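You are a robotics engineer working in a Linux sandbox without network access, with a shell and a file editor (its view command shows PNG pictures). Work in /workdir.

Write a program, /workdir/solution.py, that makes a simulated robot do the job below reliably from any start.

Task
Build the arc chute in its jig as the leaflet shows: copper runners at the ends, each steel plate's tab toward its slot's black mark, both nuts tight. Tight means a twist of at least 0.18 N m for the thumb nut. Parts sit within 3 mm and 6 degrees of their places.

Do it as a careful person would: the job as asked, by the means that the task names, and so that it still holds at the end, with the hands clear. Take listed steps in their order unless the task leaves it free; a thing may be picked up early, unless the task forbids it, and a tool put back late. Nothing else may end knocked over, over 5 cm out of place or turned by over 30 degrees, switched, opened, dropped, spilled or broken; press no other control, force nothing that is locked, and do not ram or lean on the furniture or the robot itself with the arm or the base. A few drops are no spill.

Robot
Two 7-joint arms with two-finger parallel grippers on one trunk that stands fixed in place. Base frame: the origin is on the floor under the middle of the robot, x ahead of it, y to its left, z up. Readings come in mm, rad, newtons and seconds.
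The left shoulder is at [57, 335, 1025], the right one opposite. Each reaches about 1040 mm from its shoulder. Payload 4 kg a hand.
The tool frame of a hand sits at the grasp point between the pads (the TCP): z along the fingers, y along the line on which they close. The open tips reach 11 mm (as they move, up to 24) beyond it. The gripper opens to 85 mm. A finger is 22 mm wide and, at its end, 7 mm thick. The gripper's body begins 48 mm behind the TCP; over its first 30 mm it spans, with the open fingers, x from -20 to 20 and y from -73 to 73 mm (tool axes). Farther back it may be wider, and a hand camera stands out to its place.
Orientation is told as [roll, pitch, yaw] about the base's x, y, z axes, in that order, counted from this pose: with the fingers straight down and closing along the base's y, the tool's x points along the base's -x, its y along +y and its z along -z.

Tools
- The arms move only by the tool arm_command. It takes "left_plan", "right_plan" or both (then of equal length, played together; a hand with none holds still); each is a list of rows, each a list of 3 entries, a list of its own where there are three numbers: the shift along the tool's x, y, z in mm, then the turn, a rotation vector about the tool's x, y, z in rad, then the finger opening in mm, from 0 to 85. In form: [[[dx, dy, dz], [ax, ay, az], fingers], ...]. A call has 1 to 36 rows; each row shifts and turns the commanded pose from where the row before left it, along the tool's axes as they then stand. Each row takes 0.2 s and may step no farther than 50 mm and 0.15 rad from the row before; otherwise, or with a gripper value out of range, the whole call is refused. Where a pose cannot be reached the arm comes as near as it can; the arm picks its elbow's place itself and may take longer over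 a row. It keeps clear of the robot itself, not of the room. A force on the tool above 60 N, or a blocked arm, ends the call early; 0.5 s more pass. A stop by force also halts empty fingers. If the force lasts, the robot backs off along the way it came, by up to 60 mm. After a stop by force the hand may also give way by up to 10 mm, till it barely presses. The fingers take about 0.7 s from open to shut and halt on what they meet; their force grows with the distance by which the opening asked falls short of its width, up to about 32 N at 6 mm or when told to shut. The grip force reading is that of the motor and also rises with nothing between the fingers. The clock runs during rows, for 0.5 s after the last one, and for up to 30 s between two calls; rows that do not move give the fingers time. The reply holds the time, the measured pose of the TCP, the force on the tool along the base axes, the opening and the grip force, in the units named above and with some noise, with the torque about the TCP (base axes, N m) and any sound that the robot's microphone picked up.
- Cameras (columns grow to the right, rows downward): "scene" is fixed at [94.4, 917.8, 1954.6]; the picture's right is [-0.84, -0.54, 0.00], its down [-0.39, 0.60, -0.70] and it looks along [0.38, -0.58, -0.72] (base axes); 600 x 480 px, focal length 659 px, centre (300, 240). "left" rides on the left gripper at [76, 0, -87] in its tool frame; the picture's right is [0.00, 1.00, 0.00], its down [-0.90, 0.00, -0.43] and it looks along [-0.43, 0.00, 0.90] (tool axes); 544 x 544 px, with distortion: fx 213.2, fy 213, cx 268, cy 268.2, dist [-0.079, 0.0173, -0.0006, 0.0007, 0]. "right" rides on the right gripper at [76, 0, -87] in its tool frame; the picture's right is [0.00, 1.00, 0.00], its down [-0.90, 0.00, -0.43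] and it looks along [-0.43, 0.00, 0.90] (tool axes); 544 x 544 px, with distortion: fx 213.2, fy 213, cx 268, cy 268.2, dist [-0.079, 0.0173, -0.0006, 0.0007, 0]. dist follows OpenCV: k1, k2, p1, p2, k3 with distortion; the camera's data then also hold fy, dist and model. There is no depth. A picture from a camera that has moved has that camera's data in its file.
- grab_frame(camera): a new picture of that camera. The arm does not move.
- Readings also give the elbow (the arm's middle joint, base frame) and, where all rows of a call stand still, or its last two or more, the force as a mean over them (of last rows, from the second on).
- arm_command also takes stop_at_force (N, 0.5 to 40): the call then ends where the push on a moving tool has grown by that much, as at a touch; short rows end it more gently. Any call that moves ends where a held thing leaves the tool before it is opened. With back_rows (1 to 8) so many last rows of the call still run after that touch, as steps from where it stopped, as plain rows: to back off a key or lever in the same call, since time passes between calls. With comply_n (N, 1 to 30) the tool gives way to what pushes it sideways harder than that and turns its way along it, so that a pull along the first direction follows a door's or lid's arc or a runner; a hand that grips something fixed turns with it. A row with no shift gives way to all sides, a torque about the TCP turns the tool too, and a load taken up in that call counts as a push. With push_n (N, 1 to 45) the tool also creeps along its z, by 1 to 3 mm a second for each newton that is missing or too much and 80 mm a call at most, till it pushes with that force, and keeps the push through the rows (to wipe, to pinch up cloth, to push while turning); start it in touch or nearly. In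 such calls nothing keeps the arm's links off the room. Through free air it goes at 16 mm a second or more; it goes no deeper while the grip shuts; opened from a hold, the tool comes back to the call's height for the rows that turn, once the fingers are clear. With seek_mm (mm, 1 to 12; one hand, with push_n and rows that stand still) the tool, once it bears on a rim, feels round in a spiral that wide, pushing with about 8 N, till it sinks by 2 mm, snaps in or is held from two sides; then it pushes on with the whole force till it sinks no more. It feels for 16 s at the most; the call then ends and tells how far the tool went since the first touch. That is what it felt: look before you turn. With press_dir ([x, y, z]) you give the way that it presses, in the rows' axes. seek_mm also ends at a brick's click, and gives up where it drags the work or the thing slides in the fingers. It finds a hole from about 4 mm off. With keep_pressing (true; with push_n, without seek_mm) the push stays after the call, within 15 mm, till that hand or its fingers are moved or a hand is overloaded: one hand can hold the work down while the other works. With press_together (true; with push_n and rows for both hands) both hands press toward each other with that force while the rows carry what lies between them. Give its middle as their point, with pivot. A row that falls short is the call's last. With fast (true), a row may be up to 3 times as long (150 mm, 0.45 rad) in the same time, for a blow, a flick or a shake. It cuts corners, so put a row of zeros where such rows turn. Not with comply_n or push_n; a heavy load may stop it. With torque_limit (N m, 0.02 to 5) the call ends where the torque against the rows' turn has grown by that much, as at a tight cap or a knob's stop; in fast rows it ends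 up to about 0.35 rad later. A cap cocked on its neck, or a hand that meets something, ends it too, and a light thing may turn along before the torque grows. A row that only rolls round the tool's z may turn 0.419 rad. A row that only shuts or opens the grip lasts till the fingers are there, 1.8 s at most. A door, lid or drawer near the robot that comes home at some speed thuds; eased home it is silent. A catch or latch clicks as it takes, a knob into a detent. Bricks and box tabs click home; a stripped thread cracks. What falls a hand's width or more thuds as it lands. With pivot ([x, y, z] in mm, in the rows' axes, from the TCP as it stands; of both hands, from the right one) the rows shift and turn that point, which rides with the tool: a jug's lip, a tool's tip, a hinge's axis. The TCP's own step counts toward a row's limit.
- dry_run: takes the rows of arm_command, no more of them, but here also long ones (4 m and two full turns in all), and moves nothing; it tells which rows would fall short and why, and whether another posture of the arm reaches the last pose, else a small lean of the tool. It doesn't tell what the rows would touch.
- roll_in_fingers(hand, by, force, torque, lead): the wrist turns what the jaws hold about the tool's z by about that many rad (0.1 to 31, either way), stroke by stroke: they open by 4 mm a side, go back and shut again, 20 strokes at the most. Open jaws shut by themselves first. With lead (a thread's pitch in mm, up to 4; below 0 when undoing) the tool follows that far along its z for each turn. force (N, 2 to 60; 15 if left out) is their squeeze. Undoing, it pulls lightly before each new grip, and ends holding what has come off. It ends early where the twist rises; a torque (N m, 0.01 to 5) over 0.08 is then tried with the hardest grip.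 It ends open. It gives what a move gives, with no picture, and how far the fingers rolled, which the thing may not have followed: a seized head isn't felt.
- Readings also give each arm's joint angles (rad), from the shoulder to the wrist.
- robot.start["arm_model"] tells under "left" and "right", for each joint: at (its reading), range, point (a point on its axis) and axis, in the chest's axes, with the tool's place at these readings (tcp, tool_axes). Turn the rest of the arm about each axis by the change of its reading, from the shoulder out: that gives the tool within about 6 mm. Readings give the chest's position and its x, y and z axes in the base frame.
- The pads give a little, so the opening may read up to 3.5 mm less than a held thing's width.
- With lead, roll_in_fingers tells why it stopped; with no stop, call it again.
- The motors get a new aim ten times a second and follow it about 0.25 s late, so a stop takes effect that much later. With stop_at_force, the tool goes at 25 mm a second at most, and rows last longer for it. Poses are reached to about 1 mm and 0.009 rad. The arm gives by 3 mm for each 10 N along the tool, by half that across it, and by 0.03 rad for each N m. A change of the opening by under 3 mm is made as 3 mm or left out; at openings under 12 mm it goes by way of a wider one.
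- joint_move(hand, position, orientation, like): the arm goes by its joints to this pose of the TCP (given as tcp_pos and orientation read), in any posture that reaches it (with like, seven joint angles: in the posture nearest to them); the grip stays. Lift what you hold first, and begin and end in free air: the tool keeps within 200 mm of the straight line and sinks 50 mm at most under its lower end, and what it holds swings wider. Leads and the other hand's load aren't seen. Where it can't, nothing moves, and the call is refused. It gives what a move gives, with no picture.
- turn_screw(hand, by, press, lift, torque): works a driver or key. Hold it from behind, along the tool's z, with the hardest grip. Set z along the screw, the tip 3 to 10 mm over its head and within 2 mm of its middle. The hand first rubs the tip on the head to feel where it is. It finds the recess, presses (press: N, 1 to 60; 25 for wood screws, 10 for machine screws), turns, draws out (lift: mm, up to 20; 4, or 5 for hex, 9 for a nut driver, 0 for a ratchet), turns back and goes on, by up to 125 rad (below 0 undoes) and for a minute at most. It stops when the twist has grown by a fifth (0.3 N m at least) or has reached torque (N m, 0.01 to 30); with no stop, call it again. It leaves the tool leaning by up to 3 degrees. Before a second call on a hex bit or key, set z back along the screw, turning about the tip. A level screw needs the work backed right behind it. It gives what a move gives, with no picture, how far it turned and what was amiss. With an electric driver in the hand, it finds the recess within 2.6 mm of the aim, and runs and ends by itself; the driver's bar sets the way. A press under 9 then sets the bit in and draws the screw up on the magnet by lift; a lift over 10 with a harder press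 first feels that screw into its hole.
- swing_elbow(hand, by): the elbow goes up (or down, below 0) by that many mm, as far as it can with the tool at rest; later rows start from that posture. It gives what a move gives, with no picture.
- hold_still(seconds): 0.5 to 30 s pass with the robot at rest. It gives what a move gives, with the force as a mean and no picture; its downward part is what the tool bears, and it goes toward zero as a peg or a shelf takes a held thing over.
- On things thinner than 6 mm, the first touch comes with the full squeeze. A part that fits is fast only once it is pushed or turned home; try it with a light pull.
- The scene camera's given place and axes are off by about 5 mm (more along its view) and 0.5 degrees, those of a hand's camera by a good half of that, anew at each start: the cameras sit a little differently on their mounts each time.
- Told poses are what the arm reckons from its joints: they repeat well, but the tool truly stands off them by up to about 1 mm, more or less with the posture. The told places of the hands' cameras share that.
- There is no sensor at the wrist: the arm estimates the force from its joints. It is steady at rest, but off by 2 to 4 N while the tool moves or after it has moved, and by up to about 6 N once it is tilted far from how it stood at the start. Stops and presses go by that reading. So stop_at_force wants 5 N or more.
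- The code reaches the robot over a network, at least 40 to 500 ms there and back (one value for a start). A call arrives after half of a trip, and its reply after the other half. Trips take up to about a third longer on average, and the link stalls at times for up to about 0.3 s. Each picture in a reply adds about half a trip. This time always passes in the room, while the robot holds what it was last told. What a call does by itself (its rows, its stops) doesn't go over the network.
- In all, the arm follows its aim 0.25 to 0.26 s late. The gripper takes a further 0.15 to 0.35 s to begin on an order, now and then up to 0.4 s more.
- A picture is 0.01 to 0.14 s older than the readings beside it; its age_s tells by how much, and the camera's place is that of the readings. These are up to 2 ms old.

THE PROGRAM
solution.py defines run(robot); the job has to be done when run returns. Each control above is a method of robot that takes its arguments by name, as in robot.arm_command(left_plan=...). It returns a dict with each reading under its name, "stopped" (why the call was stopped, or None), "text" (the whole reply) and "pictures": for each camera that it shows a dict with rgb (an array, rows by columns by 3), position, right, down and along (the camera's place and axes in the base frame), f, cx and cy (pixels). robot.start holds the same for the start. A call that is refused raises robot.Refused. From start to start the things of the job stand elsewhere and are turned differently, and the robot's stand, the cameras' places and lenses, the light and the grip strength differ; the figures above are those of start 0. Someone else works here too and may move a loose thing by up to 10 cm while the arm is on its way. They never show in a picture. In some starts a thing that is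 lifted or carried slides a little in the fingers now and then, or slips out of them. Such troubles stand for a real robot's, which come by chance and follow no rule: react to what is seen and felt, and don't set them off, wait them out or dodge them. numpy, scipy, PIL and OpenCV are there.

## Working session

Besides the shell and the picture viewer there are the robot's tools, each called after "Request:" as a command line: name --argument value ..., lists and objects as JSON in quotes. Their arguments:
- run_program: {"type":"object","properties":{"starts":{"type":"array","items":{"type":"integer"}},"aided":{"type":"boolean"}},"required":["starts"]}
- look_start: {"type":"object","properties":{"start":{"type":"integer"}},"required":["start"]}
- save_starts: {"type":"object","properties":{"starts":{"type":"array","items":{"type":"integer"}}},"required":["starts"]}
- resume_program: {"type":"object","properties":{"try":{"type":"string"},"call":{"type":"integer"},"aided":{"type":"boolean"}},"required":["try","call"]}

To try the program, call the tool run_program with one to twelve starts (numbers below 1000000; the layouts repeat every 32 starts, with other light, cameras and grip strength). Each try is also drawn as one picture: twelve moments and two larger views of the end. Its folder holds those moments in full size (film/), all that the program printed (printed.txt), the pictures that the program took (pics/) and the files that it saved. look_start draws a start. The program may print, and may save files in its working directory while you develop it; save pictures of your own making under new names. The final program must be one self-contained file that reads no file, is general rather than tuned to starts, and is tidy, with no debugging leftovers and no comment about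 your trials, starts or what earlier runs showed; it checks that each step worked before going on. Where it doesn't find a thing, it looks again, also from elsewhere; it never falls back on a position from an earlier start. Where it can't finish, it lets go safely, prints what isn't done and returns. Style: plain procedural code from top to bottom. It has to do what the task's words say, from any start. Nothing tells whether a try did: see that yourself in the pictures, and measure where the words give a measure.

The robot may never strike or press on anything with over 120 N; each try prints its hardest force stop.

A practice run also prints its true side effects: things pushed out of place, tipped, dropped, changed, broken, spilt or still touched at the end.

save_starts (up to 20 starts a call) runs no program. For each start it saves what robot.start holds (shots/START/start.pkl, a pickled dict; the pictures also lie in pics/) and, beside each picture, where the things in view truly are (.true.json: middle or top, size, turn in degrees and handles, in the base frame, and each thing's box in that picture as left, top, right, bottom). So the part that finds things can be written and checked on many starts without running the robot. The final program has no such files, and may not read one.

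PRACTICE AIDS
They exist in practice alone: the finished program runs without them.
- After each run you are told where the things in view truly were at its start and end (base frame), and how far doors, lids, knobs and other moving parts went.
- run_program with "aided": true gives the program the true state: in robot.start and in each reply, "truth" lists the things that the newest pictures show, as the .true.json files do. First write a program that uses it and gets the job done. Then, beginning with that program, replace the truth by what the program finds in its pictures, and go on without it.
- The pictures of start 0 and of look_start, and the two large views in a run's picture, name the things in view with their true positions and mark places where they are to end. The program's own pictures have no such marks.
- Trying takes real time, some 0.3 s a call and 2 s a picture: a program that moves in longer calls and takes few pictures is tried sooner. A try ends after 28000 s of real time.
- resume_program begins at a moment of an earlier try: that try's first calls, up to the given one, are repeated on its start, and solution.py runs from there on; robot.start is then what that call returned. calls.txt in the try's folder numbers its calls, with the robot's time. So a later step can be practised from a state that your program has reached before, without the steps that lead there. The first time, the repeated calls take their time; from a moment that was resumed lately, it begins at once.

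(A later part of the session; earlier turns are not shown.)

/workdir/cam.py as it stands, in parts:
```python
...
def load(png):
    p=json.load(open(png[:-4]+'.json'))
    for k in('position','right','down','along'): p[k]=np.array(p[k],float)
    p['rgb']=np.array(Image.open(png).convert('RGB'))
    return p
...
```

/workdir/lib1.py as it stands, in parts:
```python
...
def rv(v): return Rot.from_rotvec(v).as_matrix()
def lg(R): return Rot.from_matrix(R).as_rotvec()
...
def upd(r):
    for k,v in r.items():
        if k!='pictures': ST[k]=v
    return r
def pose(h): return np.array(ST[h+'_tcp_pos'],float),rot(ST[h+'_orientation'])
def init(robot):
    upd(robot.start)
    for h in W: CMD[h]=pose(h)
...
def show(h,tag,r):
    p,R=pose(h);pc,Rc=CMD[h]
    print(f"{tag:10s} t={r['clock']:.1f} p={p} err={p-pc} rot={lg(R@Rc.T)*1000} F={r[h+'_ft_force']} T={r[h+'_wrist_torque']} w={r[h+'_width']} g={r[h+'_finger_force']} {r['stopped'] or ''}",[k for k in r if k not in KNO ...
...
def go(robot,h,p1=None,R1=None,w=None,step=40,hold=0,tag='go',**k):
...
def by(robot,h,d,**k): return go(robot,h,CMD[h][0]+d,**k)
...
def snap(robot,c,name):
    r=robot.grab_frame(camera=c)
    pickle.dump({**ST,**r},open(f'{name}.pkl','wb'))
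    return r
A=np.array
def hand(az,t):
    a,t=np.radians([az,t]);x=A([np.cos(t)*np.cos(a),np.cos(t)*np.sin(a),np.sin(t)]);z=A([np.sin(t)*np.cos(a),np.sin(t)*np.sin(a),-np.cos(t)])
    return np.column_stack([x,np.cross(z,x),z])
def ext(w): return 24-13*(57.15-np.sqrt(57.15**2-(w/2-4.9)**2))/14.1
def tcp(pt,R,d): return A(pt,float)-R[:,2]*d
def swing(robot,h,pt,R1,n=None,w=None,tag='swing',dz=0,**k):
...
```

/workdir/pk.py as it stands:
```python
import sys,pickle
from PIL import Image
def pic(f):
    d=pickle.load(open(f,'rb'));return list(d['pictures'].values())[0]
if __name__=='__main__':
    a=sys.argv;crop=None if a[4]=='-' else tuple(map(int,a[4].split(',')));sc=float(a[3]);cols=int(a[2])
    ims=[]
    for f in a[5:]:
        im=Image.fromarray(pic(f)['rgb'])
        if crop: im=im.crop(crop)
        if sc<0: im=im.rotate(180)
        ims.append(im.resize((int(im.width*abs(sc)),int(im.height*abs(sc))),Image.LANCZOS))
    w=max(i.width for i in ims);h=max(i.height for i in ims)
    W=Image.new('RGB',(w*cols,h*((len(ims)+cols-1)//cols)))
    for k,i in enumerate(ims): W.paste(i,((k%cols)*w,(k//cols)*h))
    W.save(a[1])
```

View /workdir/v/a.png

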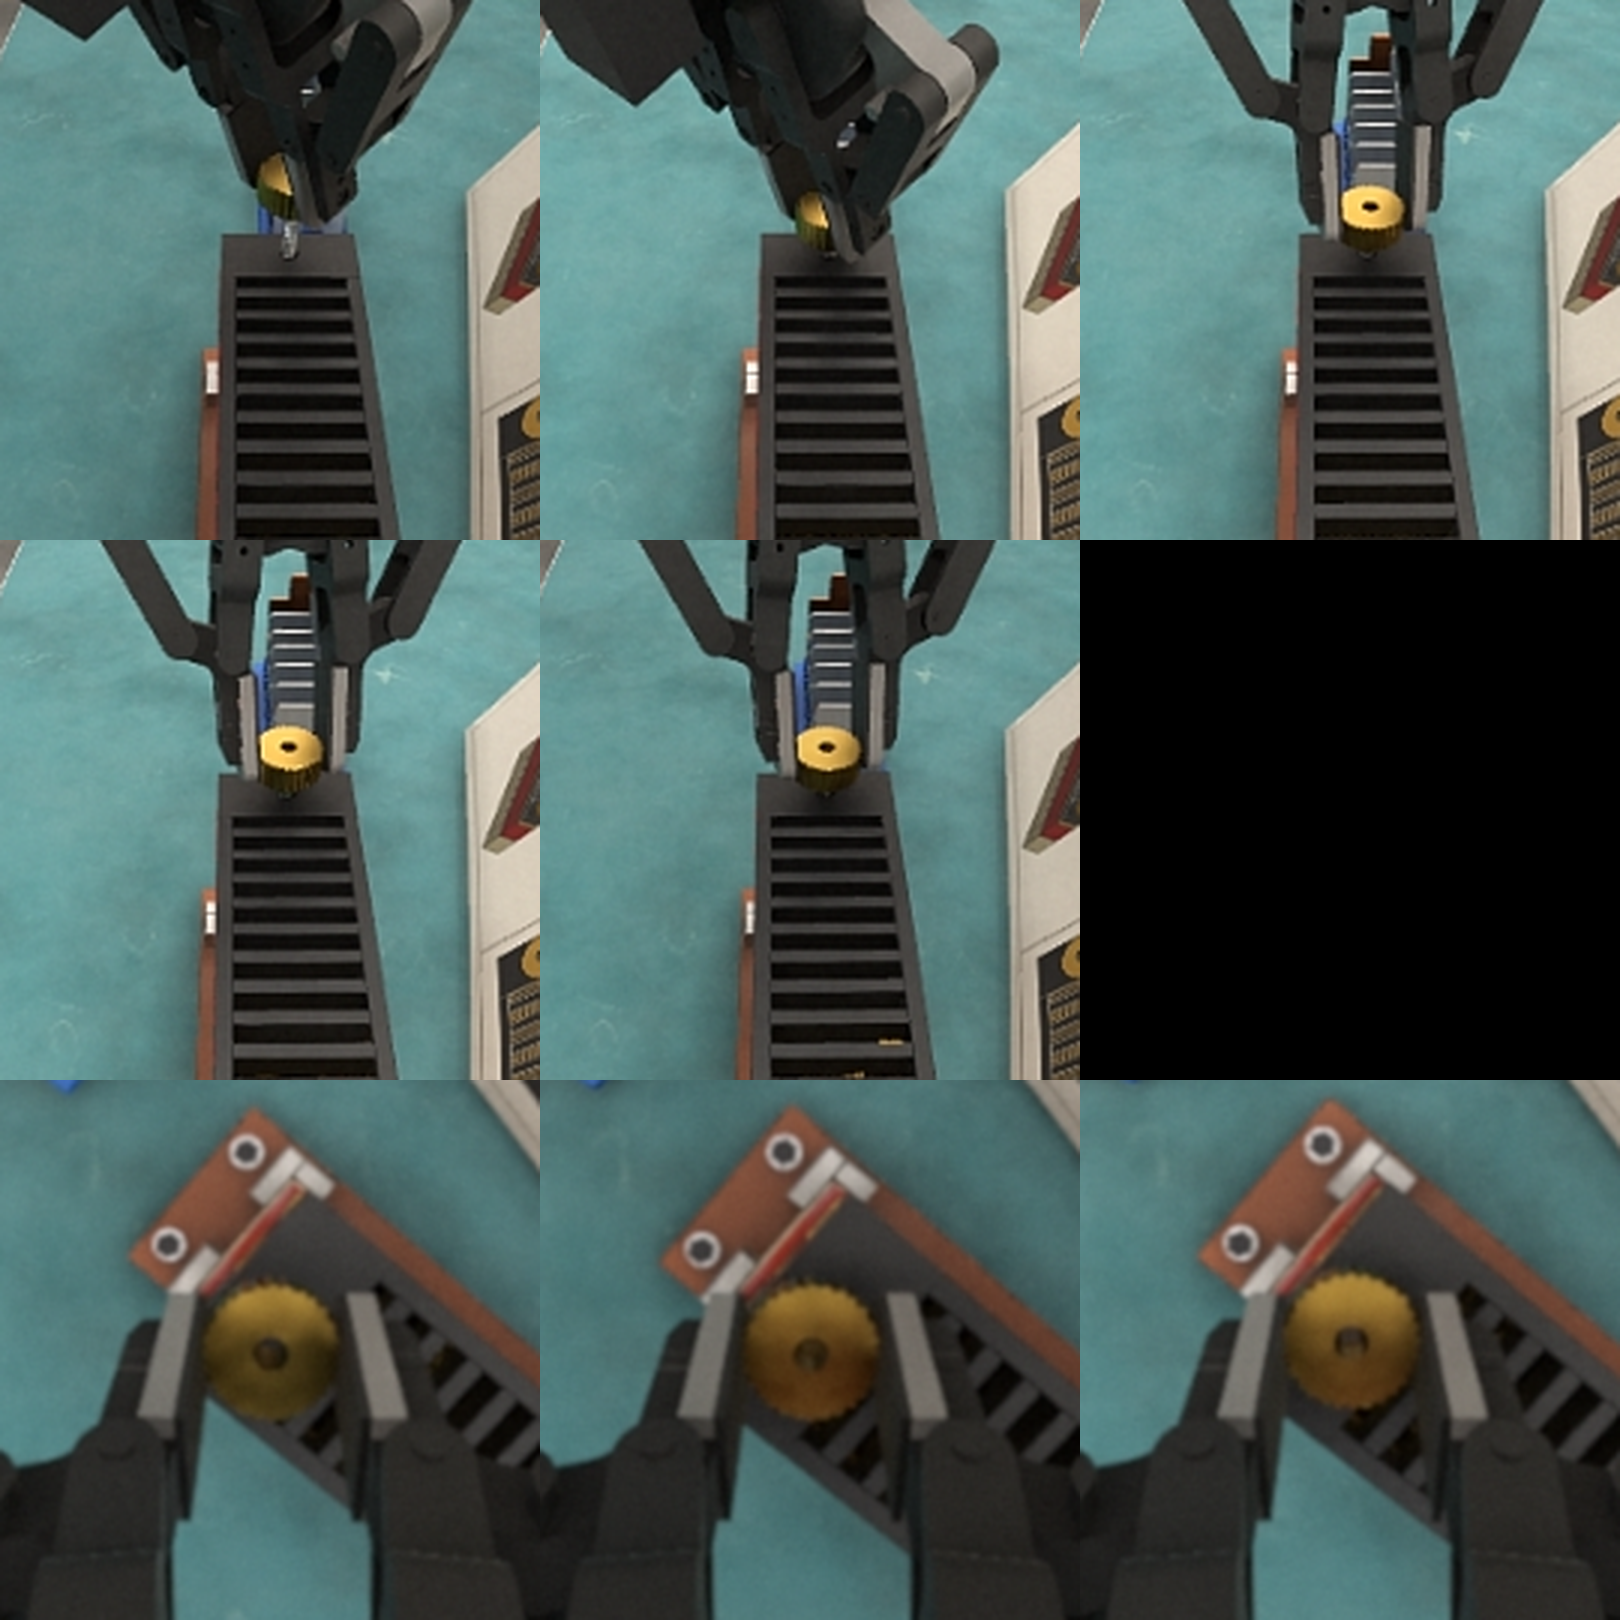

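```bash
cd /workdir; cat lib1.py > solution.py; cat >> solution.py <<'EOF'
def run(robot):
    init(robot)
    h='left';t=20;W[h]=0;W['right']=72
    def at(c,az,zb):  # nut axis c, nut bottom zb
        return tcp([c[0],c[1],zb+11.5],hand(az,t),ext(27)-6)
    s=(725,83);z=857
    def blend():
        p,R=pose(h);pc,Rc=CMD[h];CMD[h]=(pc+.6*(p-pc),rv(.6*lg(R@Rc.T))@Rc)
    def nut():
        r=robot.grab_frame(camera=h);print('     ',[(x['centre'],x['yaw'],x['tilt'],x['foot_top_z']) for x in r['truth'] if x['name']=='thumb nut'],len(r['truth']))
    n=0
    for k in range(16):
        go(robot,h,w=36,hold=1);blend()
        swing(robot,h,A([*s,870.]),hand(40,t));blend()
        go(robot,h,at(s,40,z),hand(40,t),hold=1);nut()
        go(robot,h,w=0,tag='grip')
        r=swing(robot,h,A([*s,870.]),hand(-80,t),dz=-.4,tag='TURN',**(dict(torque_limit=.25) if n<3 else {}))
        print('     ',r.get('heard'),r['stopped'],np.degrees(np.arctan2(pose(h)[1][1,0],pose(h)[1][0,0])))
        r2=upd(robot.hold_still(seconds=.5));show(h,'still',r2)
        z=max(z-.4,852.5)
        if r['stopped'] or n>=3: n+=1
        if n>=5: break
    go(robot,h,w=36,hold=1);nut();by(robot,h,[0,0,60])
EOF
```

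```text
(no output)
```

Request:
resume_program --try "runs/009_start0" --call 77 --aided true

```text
start 0: the program ran to its end; ended at 354 s after 115 calls; force stops 0; side effects: none; picture: runs/010_start0/film.png
truly, at the start (base frame, mm): arc runner middle [750.0, 345.0, 784.0], turned -90.0 degrees; splitter plate middle [750.0, 323.0, 784.0], turned -90.0 degrees; splitter plate middle [750.0, 301.0, 784.0], turned -90.0 degrees; splitter plate middle [750.0, 281.0, 784.0], turned -90.0 degrees; splitter plate middle [750.0, 259.0, 784.0], turned -90.0 degrees; splitter plate middle [750.0, 237.0, 784.0], turned -90.0 degrees; splitter plate middle [750.0, 215.0, 784.0], turned -90.0 degrees; splitter plate middle [750.0, -213.0, 784.0], turned -90.0 degrees; splitter plate middle [750.0, -235.0, 784.0], turned -90.0 degrees; splitter plate middle [750.0, -257.0, 784.0], turned -90.0 degrees; splitter plate middle [750.0, -281.0, 784.0], turned -90.0 degrees; splitter plate middle [750.0, -301.0, 784.0], turned -90.0 degrees; splitter plate middle [750.0, -325.0, 784.0], turned -90.0 degrees; arc runner middle [750.0, -345.0, 784.0], turned -90.0 degrees; chute hood middle [603.0, 284.0, 759.0], turned 106.0 degrees; flame filter middle [842.0, -453.0, 744.0], turned -131.0 degrees
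truly, at the end (base frame, mm): arc runner middle [750.0, 345.0, 784.0], turned -90.0 degrees; splitter plate middle [750.0, 323.0, 784.0], turned -90.0 degrees; splitter plate middle [750.0, 301.0, 784.0], turned -90.0 degrees; splitter plate middle [750.0, 281.0, 784.0], turned -90.0 degrees; splitter plate middle [750.0, 259.0, 784.0], turned -90.0 degrees; splitter plate middle [750.0, 237.0, 784.0], turned -90.0 degrees; splitter plate middle [750.0, 215.0, 784.0], turned -90.0 degrees; splitter plate middle [750.0, -213.0, 784.0], turned -90.0 degrees; splitter plate middle [750.0, -235.0, 784.0], turned -90.0 degrees; splitter plate middle [750.0, -257.0, 784.0], turned -90.0 degrees; splitter plate middle [750.0, -281.0, 784.0], turned -90.0 degrees; chute hood middle [724.0, 1.0, 812.0], turned 90.0 degrees; flame filter middle [725.0, 0.0, 836.0], turned -90.0 degrees; vent grille middle [725.0, 0.0, 846.0], turned -90.0 degrees; thumb nut middle [725.0, 83.0, 860.0], turned 54.0 degrees; thumb nut middle [595.0, -425.0, 748.0], turned -17.0 degrees
       t=322.2 p=[723.6  89.3 880. ] err=[-0.37  0.44  0.05] rot=[-1.58 -2.19  0.36] F=[0.8, -1.0, -2.4] T=[0.24, 0.2, -0.29] w=26.0 g=31.7  []
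      None None -80.01886474967135
still      t=323.3 p=[723.6  89.3 880.1] err=[-0.37  0.44  0.15] rot=[ 0.39 -1.84  0.35] F=[0.6, -0.7, -2.9] T=[0.28, 0.21, -0.29] w=26.0 g=31.1  []
go         t=325.6 p=[723.7  89.3 881.2] err=[-0.27  0.44  1.25] rot=[ 0.06  0.01 -0.33] F=[-0.2, -0.6, 0.5] T=[0.09, -0.02, -0.16] w=36.4 g=0.2  []
swing      t=329.7 p=[720.6  79.4 882. ] err=[0.31 0.5  1.3 ] rot=[-4.21 -0.85  4.1 ] F=[-0.8, 0.3, 0.7] T=[0.03, 0.28, -0.28] w=36.4 g=0.0  []
go         t=330.7 p=[720.8  79.2 880.5] err=[0.36 0.03 0.15] rot=[-4.21 -0.84  2.1 ] F=[-0.7, 0.9, 1.0] T=[-0.09, 0.16, -0.2] w=36.4 g=0.0  []
      [] 16
grip       t=331.9 p=[720.7  79.4 880.5] err=[0.26 0.23 0.15] rot=[-2.77  0.37  2.78] F=[-1.2, 1.3, 1.4] T=[-0.04, 0.19, -0.19] w=26.0 g=31.9  []
TURN       t=336.9 p=[723.6  88.7 880.1] err=[-0.37 -0.16  0.15] rot=[ 2.68 -3.35 -1.97] F=[2.2, -2.8, 0.7] T=[0.3, -0.22, -0.13] w=26.0 g=31.8  []
      None None -80.1907520882106
still      t=338.0 p=[723.6  88.7 880.1] err=[-0.37 -0.16  0.15] rot=[ 2.36 -1.5  -2.65] F=[2.4, -3.0, 0.8] T=[0.32, -0.21, -0.14] w=26.0 g=31.8  []
go         t=339.3 p=[723.6  89.1 880.2] err=[-0.37  0.24  0.25] rot=[ 2.36 -1.5  -2.65] F=[-0.7, -0.8, 0.7] T=[0.24, -0.22, -0.02] w=36.4 g=0.0  []
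swing      t=343.5 p=[720.4  78.2 881.7] err=[-0.02 -0.71  1.61] rot=[4.12 0.94 6.83] F=[-1.6, 0.2, 0.1] T=[-0.12, -0.04, -0.2] w=36.4 g=0.0  []
go         t=344.4 p=[720.4  79.8 879.5] err=[-0.04  0.63 -0.85] rot=[-0.91 -3.3   4.43] F=[-2.2, -0.3, 1.1] T=[0.12, -0.14, -0.25] w=36.4 g=0.0  []
      [] 16
grip       t=345.9 p=[720.7  79.5 880. ] err=[ 0.26  0.33 -0.35] rot=[-2.34 -4.51  3.75] F=[-2.4, -0.2, 0.9] T=[0.14, -0.17, -0.22] w=26.0 g=32.1  []
TURN       t=350.1 p=[723.5  88.6 879.5] err=[-0.47 -0.26 -0.45] rot=[-4.2   1.16  2.98] F=[0.4, -3.7, 0.0] T=[0.46, 0.02, -0.19] w=26.0 g=31.8  []
      None None -79.78968163161902
still      t=351.1 p=[723.6  88.6 879.5] err=[-0.37 -0.26 -0.45] rot=[-5.19  0.99  0.98] F=[0.7, -3.9, 0.0] T=[0.48, -0.01, -0.24] w=26.0 g=32.0  []
go         t=352.5 p=[723.9  90.  880.2] err=[-0.07  1.14  0.25] rot=[-5.19  0.99  0.98] F=[0.0, -0.3, -0.4] T=[0.24, -0.01, -0.33] w=36.4 g=0.0  []
      [] 16
go         t=353.7 p=[723.2  89.  940.2] err=[-0.77  0.14  0.25] rot=[-3.22  1.34  0.98] F=[-0.5, 0.1, 0.3] T=[-0.01, 0.14, -0.25] w=36.4 g=0.1  []
```

```bash
cd /workdir; grep -E "TURN|None|\[\(|row" runs/010_start0/printed.txt | cut -c1-220
```

```text
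TURN       t=150.0 p=[719.8  80.2 885.7] err=[-4.17 -8.66  1.25] rot=[   2.59   -4.97 1938.23] F=[0.0, -1.4, 1.4] T=[0.06, -0.01, -0.01] w=26.0 g=32.0 stopped in row 3 (left hand): the torque grew by the amount asked; th
      None stopped in row 3 (left hand): the torque grew by the amount asked; the commanded pose is now the measured one 30.973677486472884
TURN       t=159.7 p=[723.6  88.7 884.5] err=[-0.37 -0.16  0.45] rot=[0.06 0.01 8.67] F=[1.5, 0.7, -0.5] T=[-0.01, 0.12, 0.01] w=26.8 g=31.8  []
      None None -79.50320273405362
TURN       t=172.9 p=[723.4  88.9 883.9] err=[-0.57  0.04  0.25] rot=[1.37 4.07 5.31] F=[2.2, -1.5, -0.2] T=[-0.03, -0.09, -0.17] w=26.8 g=31.9  []
      None None -79.61779429307975
TURN       t=186.1 p=[723.7  89.1 884.4] err=[-0.27  0.24  1.15] rot=[ 2.03  0.36 -1.33] F=[0.8, -0.7, 0.1] T=[-0.04, -0.04, -0.39] w=26.5 g=31.9  []
      None None -80.07616052918442
TURN       t=200.2 p=[723.6  89.2 883.2] err=[-0.37  0.34  0.35] rot=[-0.26  1.86 -1.01] F=[-0.3, 0.4, -0.3] T=[-0.01, -0.12, -0.17] w=26.5 g=31.4  []
      None None -80.01886474967135
TURN       t=213.2 p=[723.7  88.3 883.3] err=[-0.27 -0.56  0.85] rot=[-1.75 -1.26 -4.99] F=[1.8, -3.1, 0.2] T=[0.14, 0.16, -0.24] w=26.0 g=31.6  []
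      None None -80.30534364723677
TURN       t=226.1 p=[723.3  88.8 882.6] err=[-0.67 -0.06  0.55] rot=[ 1.53 -2.6  -4.3 ] F=[2.0, -1.9, -0.5] T=[0.24, 0.0, -0.24] w=26.0 g=31.6  []
      None None -80.30534364723677
TURN       t=239.1 p=[723.9  88.3 881.8] err=[-0.07 -0.56  0.15] rot=[0.06 0.01 3.67] F=[-0.3, -1.4, 0.2] T=[0.15, -0.3, -0.21] w=26.0 g=32.0  []
      None None -79.78968163161902
TURN       t=252.5 p=[723.1  88.7 881.7] err=[-0.87 -0.16  0.45] rot=[-2.89 -6.23  3.73] F=[2.3, -2.4, 0.6] T=[0.31, 0.19, -0.19] w=26.0 g=32.0  []
      None None -79.90427319064518
TURN       t=267.4 p=[723.5  88.3 881.6] err=[-0.47 -0.56  0.75] rot=[ 0.55 -2.77 -0.3 ] F=[1.5, -3.5, 0.4] T=[0.1, 0.07, -0.09] w=26.0 g=32.0  []
      None None -80.07616052918442
TURN       t=282.2 p=[723.5  89.1 880.8] err=[-0.47  0.24  0.35] rot=[ 4.82 -3.92  3.37] F=[-0.3, -0.1, 0.5] T=[0.32, -0.11, -0.33] w=26.0 g=32.0  []
      None None -79.90427319064518
TURN       t=295.2 p=[723.5  88.9 879.8] err=[-0.47  0.04 -0.25] rot=[ 2.52 -2.42 -0.31] F=[2.2, -3.6, -1.1] T=[0.15, 0.11, -0.26] w=26.0 g=31.3  []
      None None -80.07616052918443
TURN       t=308.1 p=[723.6  89.1 880.3] err=[-0.37  0.24  0.35] rot=[ 2.03  0.36 -0.33] F=[0.3, 0.4, -0.1] T=[0.04, 0.06, -0.29] w=26.0 g=32.1  []
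      None None -80.01886474967134
TURN       t=322.2 p=[723.6  89.3 880. ] err=[-0.37  0.44  0.05] rot=[-1.58 -2.19  0.36] F=[0.8, -1.0, -2.4] T=[0.24, 0.2, -0.29] w=26.0 g=31.7  []
      None None -80.01886474967135
TURN       t=336.9 p=[723.6  88.7 880.1] err=[-0.37 -0.16  0.15] rot=[ 2.68 -3.35 -1.97] F=[2.2, -2.8, 0.7] T=[0.3, -0.22, -0.13] w=26.0 g=31.8  []
      None None -80.1907520882106
TURN       t=350.1 p=[723.5  88.6 879.5] err=[-0.47 -0.26 -0.45] rot=[-4.2   1.16  2.98] F=[0.4, -3.7, 0.0] T=[0.46, 0.02, -0.19] w=26.0 g=31.8  []
      None None -79.78968163161902
```

```bash
cd /workdir; tail -8 runs/010_start0/calls.txt; cat lib1.py > solution.py; cat >> solution.py <<'EOF'
def run(robot):
    init(robot)
    h='left';t=20;W[h]=36;W['right']=72
    def at(c,az,zb):  # nut axis c, nut bottom zb
        return tcp([c[0],c[1],zb+11.5],hand(az,t),ext(27)-6)
    s=(725,83);z=852.5
    def blend():
        p,R=pose(h);pc,Rc=CMD[h];CMD[h]=(pc+.6*(p-pc),rv(.6*lg(R@Rc.T))@Rc)
    go(robot,h,at(s,-80,z),hand(-80,t))
    for k in range(6):
        go(robot,h,w=36,hold=1);blend()
        swing(robot,h,A([*s,870.]),hand(40,t));blend()
        go(robot,h,at(s,40,z),hand(40,t),hold=1)
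        go(robot,h,w=0,tag='GRIP')
        for az in (10,-20,-50,-80):
            r=swing(robot,h,A([*s,870.]),hand(az,t),tag='TURN')
            if r.get('heard'): print('HEARD',r['heard'])
    go(robot,h,w=36,hold=1);by(robot,h,[0,0,60]);snap(robot,h,'end')
EOF
```

```text
185 344.4 s arm_command
186 344.5 s grab_frame
187 345.9 s arm_command
188 350.1 s arm_command
189 351.1 s hold_still
190 352.5 s arm_command
191 352.6 s grab_frame
192 353.7 s arm_command
```

Request:
resume_program --try "runs/010_start0" --call 191 --aided true

```text
start 0: the program ran to its end; ended at 445 s after 52 calls; force stops 0; side effects: none; picture: runs/011_start0/film.png
truly, at the start (base frame, mm): arc runner middle [750.0, 345.0, 784.0], turned -90.0 degrees; splitter plate middle [750.0, 323.0, 784.0], turned -90.0 degrees; splitter plate middle [750.0, 301.0, 784.0], turned -90.0 degrees; splitter plate middle [750.0, 281.0, 784.0], turned -90.0 degrees; splitter plate middle [750.0, 259.0, 784.0], turned -90.0 degrees; splitter plate middle [750.0, 237.0, 784.0], turned -90.0 degrees; splitter plate middle [750.0, 215.0, 784.0], turned -90.0 degrees; splitter plate middle [750.0, -213.0, 784.0], turned -90.0 degrees; splitter plate middle [750.0, -235.0, 784.0], turned -90.0 degrees; splitter plate middle [750.0, -257.0, 784.0], turned -90.0 degrees; splitter plate middle [750.0, -281.0, 784.0], turned -90.0 degrees; splitter plate middle [750.0, -301.0, 784.0], turned -90.0 degrees; splitter plate middle [750.0, -325.0, 784.0], turned -90.0 degrees; arc runner middle [750.0, -345.0, 784.0], turned -90.0 degrees; chute hood middle [603.0, 284.0, 759.0], turned 106.0 degrees; flame filter middle [842.0, -453.0, 744.0], turned -131.0 degrees
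truly, at the end (base frame, mm): arc runner middle [750.0, 345.0, 784.0], turned -90.0 degrees; splitter plate middle [750.0, 323.0, 784.0], turned -90.0 degrees; splitter plate middle [750.0, 301.0, 784.0], turned -90.0 degrees; splitter plate middle [750.0, 281.0, 784.0], turned -90.0 degrees; splitter plate middle [750.0, 259.0, 784.0], turned -90.0 degrees; splitter plate middle [750.0, 237.0, 784.0], turned -90.0 degrees; splitter plate middle [750.0, 215.0, 784.0], turned -90.0 degrees; splitter plate middle [750.0, -213.0, 784.0], turned -90.0 degrees; splitter plate middle [750.0, -235.0, 784.0], turned -90.0 degrees; splitter plate middle [750.0, -257.0, 784.0], turned -90.0 degrees; splitter plate middle [750.0, -281.0, 784.0], turned -90.0 degrees; chute hood middle [724.0, 0.0, 812.0], turned 90.0 degrees; flame filter middle [725.0, -1.0, 836.0], turned -90.0 degrees; vent grille middle [725.0, -1.0, 846.0], turned -90.0 degrees; thumb nut middle [725.0, 83.0, 860.0], turned 27.0 degrees; thumb nut middle [595.0, -425.0, 748.0], turned -17.0 degrees
 []
swing      t=417.4 p=[720.2  78.6 880.7] err=[-0.76 -0.21  0.15] rot=[ 3.57  3.06 -4.83] F=[-1.2, 0.3, 0.7] T=[-0.1, 0.14, -0.13] w=36.4 g=0.1  []
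go         t=418.4 p=[720.5  79.7 880.6] err=[0.06 0.53 0.25] rot=[-0.76 -0.55  1.12] F=[-1.0, 0.0, 0.5] T=[-0.15, 0.24, -0.27] w=36.4 g=0.1  []
GRIP       t=419.8 p=[720.7  79.4 880.7] err=[0.26 0.23 0.35] rot=[-2.2  -1.76  0.43] F=[-1.5, 0.2, 1.0] T=[-0.17, 0.14, -0.26] w=26.5 g=32.2  []
TURN       t=421.3 p=[719.1  81.5 880.5] err=[-0.04 -0.47  0.15] rot=[-1.5  -2.24 11.37] F=[0.1, 0.0, 0.1] T=[0.01, 0.06, 0.17] w=26.5 g=31.6  []
TURN       t=422.9 p=[719.3  85.  880.3] err=[-0.11 -0.04 -0.05] rot=[-2.   -5.59  9.47] F=[-0.3, 0.2, -0.2] T=[-0.04, 0.13, 0.0] w=26.5 g=32.0  []
TURN       t=425.2 p=[721.1  88.  880.5] err=[-0.07  0.44  0.15] rot=[ 1.26 -1.39  5.76] F=[-0.6, 1.1, 0.2] T=[0.24, -0.02, 0.15] w=26.5 g=31.7  []
TURN       t=426.7 p=[723.7  89.  881. ] err=[-0.27  0.14  0.65] rot=[2.03 0.37 8.67] F=[0.5, 2.2, 0.3] T=[0.23, 0.15, 0.17] w=26.5 g=32.2  []
go         t=428.1 p=[723.5  87.7 880.6] err=[-0.47 -1.16  0.25] rot=[ 2.03  0.36 -0.33] F=[0.3, -0.8, 1.2] T=[0.07, -0.1, -0.17] w=36.4 g=0.0  []
swing      t=432.3 p=[721.1  78.9 881.7] err=[-0.08 -0.37  1.21] rot=[-3.64 -2.98  1.75] F=[-0.5, 0.0, 0.3] T=[0.0, 0.29, -0.05] w=36.4 g=0.1  []
go         t=433.2 p=[720.1  79.6 880.7] err=[-0.34  0.43  0.35] rot=[5.56 2.14 0.52] F=[-0.4, 0.1, 0.6] T=[0.22, 0.37, -0.01] w=36.4 g=0.0  []
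GRIP       t=434.5 p=[720.3  79.3 880.6] err=[-0.14  0.13  0.25] rot=[ 4.12  0.93 -0.17] F=[-0.5, 0.0, 0.7] T=[0.16, 0.39, -0.06] w=26.5 g=32.2  []
TURN       t=436.1 p=[718.9  81.4 880.4] err=[-0.24 -0.57  0.05] rot=[ 0.52 -2.89  8.06] F=[-1.8, -0.9, 1.5] T=[0.17, 0.2, 0.14] w=26.5 g=31.9  []
TURN       t=438.4 p=[719.6  84.8 880.2] err=[ 0.19 -0.24 -0.15] rot=[ 1.11 -2.46  9.16] F=[1.2, -1.3, -0.6] T=[0.13, -0.03, 0.08] w=26.5 g=32.0  []
TURN       t=440.0 p=[720.6  88.6 880.7] err=[-0.57  1.04  0.35] rot=[5.09 1.83 5.75] F=[-0.8, 1.2, -0.7] T=[0.09, -0.04, 0.05] w=26.5 g=30.8  []
TURN       t=441.7 p=[723.6  89.5 881.4] err=[-0.37  0.64  1.05] rot=[-1.9  -0.35 10.67] F=[1.6, 0.8, -1.1] T=[-0.09, 0.01, -0.02] w=26.0 g=31.6  []
go         t=443.8 p=[723.6  89.6 880.3] err=[-0.37  0.74 -0.05] rot=[-1.9  -0.34  1.67] F=[-0.2, -0.2, 0.6] T=[0.05, 0.11, -0.34] w=36.4 g=0.1  []
go         t=444.7 p=[723.4  88.8 940.8] err=[-0.57 -0.06  0.45] rot=[-1.9  -0.34  1.67] F=[0.9, -0.4, -0.8] T=[-0.04, 0.23, -0.31] w=36.4 g=0.0  []
```

```bash
cd /workdir; grep -E "TURN|GRIP|HEARD|go " runs/011_start0/printed.txt | cut -c1-170 | sed 's/p=\[[^]]*\]//'
```

```text
go         t=353.5  err=[-0.27  0.34  0.75] rot=[ 3.35 -1.32  2.35] F=[-0.1, -0.2, 0.2] T=[0.02, 0.06, -0.31] w=36.4 g=0.0  []
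go         t=354.5  err=[-0.57 -0.06  0.35] rot=[3.02 0.53 1.67] F=[-0.3, -0.1, 0.0] T=[-0.02, 0.09, -0.21] w=36.4 g=0.0  []
go         t=359.7  err=[ 0.26 -0.27 -0.05] rot=[-0.04  0.05 -3.54] F=[-2.1, 0.9, 0.9] T=[-0.05, -0.05, -0.05] w=36.4 g=0.0  []
GRIP       t=360.9  err=[ 1.06  0.63 -0.05] rot=[-0.04  0.05 -3.54] F=[-1.7, 1.3, 1.3] T=[0.01, 0.28, -0.08] w=26.0 g=32.0  []
TURN       t=362.4  err=[-0.04 -0.17 -0.15] rot=[ 4.04 -1.24  8.43] F=[-0.6, 1.5, 0.8] T=[0.26, 0.29, 0.11] w=26.8 g=31.8  []
TURN       t=364.0  err=[ 0.09  0.06 -0.35] rot=[2.81 2.25 6.15] F=[-1.6, 1.4, 0.9] T=[0.15, 0.11, 0.0] w=26.8 g=32.3  []
TURN       t=365.5  err=[ 0.53 -0.16 -0.15] rot=[-1.93  0.83  4.39] F=[2.0, -1.9, -1.1] T=[0.14, -0.14, 0.02] w=26.8 g=31.4  []
TURN       t=367.1  err=[0.33 0.54 0.05] rot=[-2.74  4.28  6.96] F=[1.8, 0.0, -0.7] T=[0.17, 0.05, -0.06] w=26.8 g=31.4  []
go         t=368.5  err=[ 0.23 -0.36 -0.45] rot=[ 0.06  0.01 -3.33] F=[0.3, 0.0, -0.1] T=[-0.05, 0.09, -0.35] w=35.6 g=0.1  []
go         t=373.7  err=[-0.14  0.23 -0.05] rot=[-0.53  3.56 -0.86] F=[-2.0, -0.4, 0.2] T=[-0.05, -0.15, -0.24] w=35.6 g=0.1  []
GRIP       t=375.0  err=[0.46 0.03 1.75] rot=[ 3.32 -1.04 -0.85] F=[-0.3, 0.0, 2.3] T=[0.27, 0.27, -0.25] w=26.8 g=32.0  []
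TURN       t=376.6  err=[ 0.46 -0.37  0.55] rot=[-0.01  0.06  7.06] F=[0.1, -0.7, 1.3] T=[0.12, -0.01, 0.12] w=26.8 g=31.8  []
TURN       t=378.2  err=[-0.21 -0.04  0.15] rot=[-2.89 -5.27  8.13] F=[0.1, -0.3, -0.1] T=[0.21, 0.1, 0.01] w=26.8 g=31.9  []
TURN       t=379.9  err=[-0.37  0.54  0.05] rot=[-1.16  1.48  8.39] F=[1.2, -0.1, -0.7] T=[0.12, 0.24, 0.08] w=26.8 g=31.7  []
TURN       t=381.5  err=[-0.27  0.94  0.15] rot=[ 0.06  0.01 12.67] F=[1.0, 1.2, -0.4] T=[0.13, 0.1, 0.15] w=26.8 g=31.3  []
go         t=382.8  err=[-0.87  0.54  0.25] rot=[0.06 0.01 1.67] F=[-0.3, -0.5, -0.2] T=[0.02, 0.09, -0.08] w=35.6 g=0.1  []
go         t=387.9  err=[-0.04  0.23 -0.15] rot=[-1.48 -1.16  1.78] F=[-1.1, 0.3, 1.3] T=[0.07, 0.25, -0.21] w=35.6 g=0.0  []
GRIP       t=389.3  err=[ 0.06 -0.07  0.25] rot=[-2.2  -1.76  1.43] F=[0.1, -0.4, 1.1] T=[0.1, 0.33, -0.21] w=26.8 g=31.8  []
TURN       t=390.9  err=[ 0.26 -0.27 -0.05] rot=[-1.5  -2.24  9.37] F=[0.4, -0.6, 0.2] T=[0.29, 0.44, 0.02] w=26.8 g=31.2  []
TURN       t=392.4  err=[-0.31 -0.04 -0.05] rot=[3.49 4.13 6.15] F=[-0.4, 0.9, 0.8] T=[0.32, 0.09, 0.16] w=26.8 g=32.1  []
TURN       t=394.0  err=[ 0.23 -0.16  0.25] rot=[ 1.72  2.7  15.73] F=[0.9, 0.6, 0.1] T=[0.13, 0.25, 0.07] w=26.5 g=31.5  []
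TURN       t=395.6  err=[0.13 0.74 0.25] rot=[ 0.06  0.01 10.67] F=[2.1, 1.3, -0.4] T=[-0.06, 0.06, -0.03] w=26.5 g=32.0  []
go         t=396.9  err=[-0.57  0.14  0.15] rot=[0.06 0.01 1.67] F=[1.0, -0.4, -0.4] T=[0.18, 0.07, -0.4] w=36.4 g=0.1  []
go         t=402.1  err=[ 0.36 -0.17 -0.25] rot=[ 3.4   0.32 -4.51] F=[-2.0, -0.6, 1.0] T=[0.1, -0.04, -0.22] w=36.9 g=0.0  []
GRIP       t=403.4  err=[ 0.36 -0.27 -0.25] rot=[ 3.4   0.32 -4.51] F=[-2.3, -0.1, 1.5] T=[-0.09, -0.07, -0.22] w=26.8 g=31.8  []
TURN       t=405.7  err=[-0.54 -0.37 -0.55] rot=[-2.4   2.68  8.38] F=[-2.3, -1.4, 0.9] T=[0.11, 0.17, 0.06] w=26.5 g=32.2  []
TURN       t=407.3  err=[ 0.49 -0.34  0.45] rot=[ 0.02  0.06 12.47] F=[-0.2, 0.0, -0.9] T=[0.13, 0.18, 0.18] w=26.5 g=31.6  []
TURN       t=409.6  err=[ 0.13 -0.16  1.15] rot=[-0.87 -1.97  7.41] F=[0.7, 0.7, 0.7] T=[0.15, 0.04, -0.18] w=26.5 g=31.6  []
TURN       t=411.1  err=[-0.47 -0.06  0.65] rot=[ 1.69  2.22 11.99] F=[1.8, 1.7, 1.8] T=[0.01, 0.07, 0.17] w=26.5 g=31.8  []
go         t=412.5  err=[-0.97 -0.46  0.35] rot=[2.03 0.36 1.67] F=[-0.5, -0.9, -0.3] T=[0.16, -0.01, -0.31] w=36.4 g=0.1  []
go         t=418.4  err=[0.06 0.53 0.25] rot=[-0.76 -0.55  1.12] F=[-1.0, 0.0, 0.5] T=[-0.15, 0.24, -0.27] w=36.4 g=0.1  []
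GRIP       t=419.8  err=[0.26 0.23 0.35] rot=[-2.2  -1.76  0.43] F=[-1.5, 0.2, 1.0] T=[-0.17, 0.14, -0.26] w=26.5 g=32.2  []
TURN       t=421.3  err=[-0.04 -0.47  0.15] rot=[-1.5  -2.24 11.37] F=[0.1, 0.0, 0.1] T=[0.01, 0.06, 0.17] w=26.5 g=31.6  []
TURN       t=422.9  err=[-0.11 -0.04 -0.05] rot=[-2.   -5.59  9.47] F=[-0.3, 0.2, -0.2] T=[-0.04, 0.13, 0.0] w=26.5 g=32.0  []
TURN       t=425.2  err=[-0.07  0.44  0.15] rot=[ 1.26 -1.39  5.76] F=[-0.6, 1.1, 0.2] T=[0.24, -0.02, 0.15] w=26.5 g=31.7  []
TURN       t=426.7  err=[-0.27  0.14  0.65] rot=[2.03 0.37 8.67] F=[0.5, 2.2, 0.3] T=[0.23, 0.15, 0.17] w=26.5 g=32.2  []
go         t=428.1  err=[-0.47 -1.16  0.25] rot=[ 2.03  0.36 -0.33] F=[0.3, -0.8, 1.2] T=[0.07, -0.1, -0.17] w=36.4 g=0.0  []
go         t=433.2  err=[-0.34  0.43  0.35] rot=[5.56 2.14 0.52] F=[-0.4, 0.1, 0.6] T=[0.22, 0.37, -0.01] w=36.4 g=0.0  []
GRIP       t=434.5  err=[-0.14  0.13  0.25] rot=[ 4.12  0.93 -0.17] F=[-0.5, 0.0, 0.7] T=[0.16, 0.39, -0.06] w=26.5 g=32.2  []
TURN       t=436.1  err=[-0.24 -0.57  0.05] rot=[ 0.52 -2.89  8.06] F=[-1.8, -0.9, 1.5] T=[0.17, 0.2, 0.14] w=26.5 g=31.9  []
TURN       t=438.4  err=[ 0.19 -0.24 -0.15] rot=[ 1.11 -2.46  9.16] F=[1.2, -1.3, -0.6] T=[0.13, -0.03, 0.08] w=26.5 g=32.0  []
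TURN       t=440.0  err=[-0.57  1.04  0.35] rot=[5.09 1.83 5.75] F=[-0.8, 1.2, -0.7] T=[0.09, -0.04, 0.05] w=26.5 g=30.8  []
TURN       t=441.7  err=[-0.37  0.64  1.05] rot=[-1.9  -0.35 10.67] F=[1.6, 0.8, -1.1] T=[-0.09, 0.01, -0.02] w=26.0 g=31.6  []
go         t=443.8  err=[-0.37  0.74 -0.05] rot=[-1.9  -0.34  1.67] F=[-0.2, -0.2, 0.6] T=[0.05, 0.11, -0.34] w=36.4 g=0.1  []
go         t=444.7  err=[-0.57 -0.06  0.45] rot=[-1.9  -0.34  1.67] F=[0.9, -0.4, -0.8] T=[-0.04, 0.23, -0.31] w=36.4 g=0.0  []
```

```bash
cd /workdir; stat -c '%y %n' runs/00[89]*/solution.py runs/00[89]*/film.png runs/01*/solution.py runs/01*/film.png; sed -n '/def run/,$p' runs/006_start0/solution.py; python3 -c "
import pickle
s=pickle.load(open('shots/0/start.pkl','rb'));print(s.keys());print(s['arm_model']['left']);p=s['pictures']['left'];print({k:v for k,v in p.items() if k!='rgb'})"
```

```text
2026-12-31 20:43:35.549668723 +0000 runs/008_start0/solution.py
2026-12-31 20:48:46.164230512 +0000 runs/009_start0/solution.py
1970-01-01 00:00:00.000000000 +0000 runs/008_start0/film.png
1970-01-01 00:00:00.000000000 +0000 runs/009_start0/film.png
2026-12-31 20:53:08.929623906 +0000 runs/010_start0/solution.py
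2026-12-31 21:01:18.550894050 +0000 runs/011_start0/solution.py
1970-01-01 00:00:00.000000000 +0000 runs/010_start0/film.png
1970-01-01 00:00:00.000000000 +0000 runs/011_start0/film.png
def run(robot):
    init(robot)
    h='left';T=hand(0,30)
    for a,s in(('left',1),('right',-1)): jm(robot,a,[620,280*s,950],T,[0.1,0.8,0,1.2,0,0.8,0])
    for t in (0,30):
        go(robot,h,[620,450,850],hand(0,t),w=0);go(robot,h,[620,450,772])
        r=by(robot,h,[0,0,-14],step=1,stop_at_force=6,tag='touch');print(r['text'].splitlines()[-3:])
        go(robot,h,hold=3);by(robot,h,[0,0,50])
    go(robot,h,[620,450,900])
    go(robot,'right',[700,-170,895],hand(90,57))
    def pick(y,x,zp,T):
        g=A([750+x,y,745+zp])
        go(robot,h,tcp(g+[0,0,60],T,13),T,w=12);go(robot,h,tcp(g,T,13),step=15,hold=1);go(robot,h,w=0,tag='grip')
        by(robot,h,[0,0,40],step=10,tag='lift');by(robot,h,[0,0,90])
    def put(y,x,zp,T,n):
        g=A([725+x,y,753+zp])
        go(robot,h,tcp(g+[0,0,122],T,13),T,hold=1);r=snap(robot,'right',n+'a');truth('splitter plate',r,790);truth('arc runner',r,790)
        go(robot,h,tcp(g+[0,0,47],T,13),step=20,hold=1);snap(robot,'right',n+'b')
        go(robot,h,tcp(g+[0,0,17],T,13),step=3,stop_at_force=10,tag='insert');snap(robot,'right',n+'c')
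        go(robot,h,w=6,hold=2,tag='open');by(robot,h,[0,0,60],step=20);r=snap(robot,'right',n+'d');truth('splitter plate',r,787);truth('arc runner',r,787);snap(robot,h,n+'e')
        by(robot,h,[0,0,40])
    pick(345,-12,57,T);put(65,-12,57,T,'r')
    pick(215,11,69,T)
    go(robot,h,tcp([620,460,940],hand(-90,30),13),hand(-90,30))
    g=A([620,460,740+69.])
    go(robot,h,tcp(g+[0,0,6],hand(-90,30),13),step=30)
    go(robot,h,tcp(g+[0,0,-1],hand(-90,30),13),step=1,stop_at_force=6,tag='stand')
    go(robot,h,w=6,hold=1)
    swing(robot,h,g,hand(-90,-30));r=snap(robot,'scene','st');truth('splitter plate',r)
    go(robot,h,w=0,tag='grip');by(robot,h,[0,0,135]);
    go(robot,h,tcp([680,200,945],hand(-150,-30),13),hand(-150,-30));print(ST['left_joint angles'])
    put(55,-11,69,hand(180,-30),'n');print(ST['left_joint angles'])
    go(robot,h,[680,200,945],hand(-90,0))
    pick(237,11,69,T);put(45,11,69,T,'f')
    go(robot,h,[650,300,950])
dict_keys(['stopped', 'text', 'clock', 'left_tcp_pos', 'left_orientation', 'left_ft_force', 'left_wrist_torque', 'left_width', 'left_finger_force', 'left_joint angles', 'left_elbow', 'right_tcp_pos', 'right_orientation', 'right_ft_force', 'right_wrist_torque', 'right_width', 'right_finger_force', 'right_joint angles', 'right_elbow', 'chest position', 'chest axes', 'pictures', 'arm_model'])
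{'at': [-0.53843, 0.08273, 0.27629, 1.60675, -0.02269, 1.45491, -2.326], 'range': [[-3.05433, 3.05433], [-2.19911, 2.19911], [-3.05433, 3.05433], [0.03491, 2.53073], [-3.05433, 3.05433], [-2.04204, 2.04204], [-3.05433, 3.05433]], 'point': [[60.0, 330.0, -128.4], [57.2, 334.6, 0.0], [68.9, 349.0, 209.7], [88.5, 353.5, 419.2], [234.9, 500.1, 395.0], [307.0, 576.6, 382.8], [307.2, 576.5, 215.3]], 'axis': [[0.0, 0.0, -1.0], [-0.5128, 0.8585, 0.0], [0.071, 0.0424, 0.9966], [-0.7268, 0.6865, 0.0226], [0.6802, 0.7239, -0.1153], [-0.7288, 0.6847, 0.0], [0.0001, 0.0002, -1.0]], 'slides': [False, False, False, False, False, False, False], 'tcp': [307.2, 576.6, 73.3], 'tool_axes': [[-1.0, -0.0009, -0.0002], [-0.0009, 1.0, 0.0002], [0.0001, 0.0002, -1.0]]}
{'position': array([ 230. ,  576. , 1184.8]), 'right': array([-1.3e-03,  1.0e+00, -2.0e-04]), 'down': array([0.9028, 0.0013, 0.43  ]), 'along': array([ 4.300e-01,  4.000e-04, -9.028e-01]), 'f': 213.2, 'cx': 268.0, 'cy': 268.2, 'fy': 213.0, 'dist': array([-0.079 ,  0.0173, -0.0006,  0.0007,  0.    ]), 'model': 'radial', 'age_s': 0.019}
```

```bash
cd /workdir; python3 pk.py v/a.png 3 1 - runs/006_start0/{n,f}{a,b,c}.pkl runs/006_start0/f{d,e}.pkl runs/006_start0/rb.pkl; ls runs/006_start0
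```

```text
calls.txt
fa.pkl
fb.pkl
fc.pkl
fd.pkl
fe.pkl
film
film.png
na.pkl
nb.pkl
nc.pkl
nd.pkl
ne.pkl
pics
printed.txt
ra.pkl
rb.pkl
rc.pkl
rd.pkl
re.pkl
solution.py
st.pkl
```

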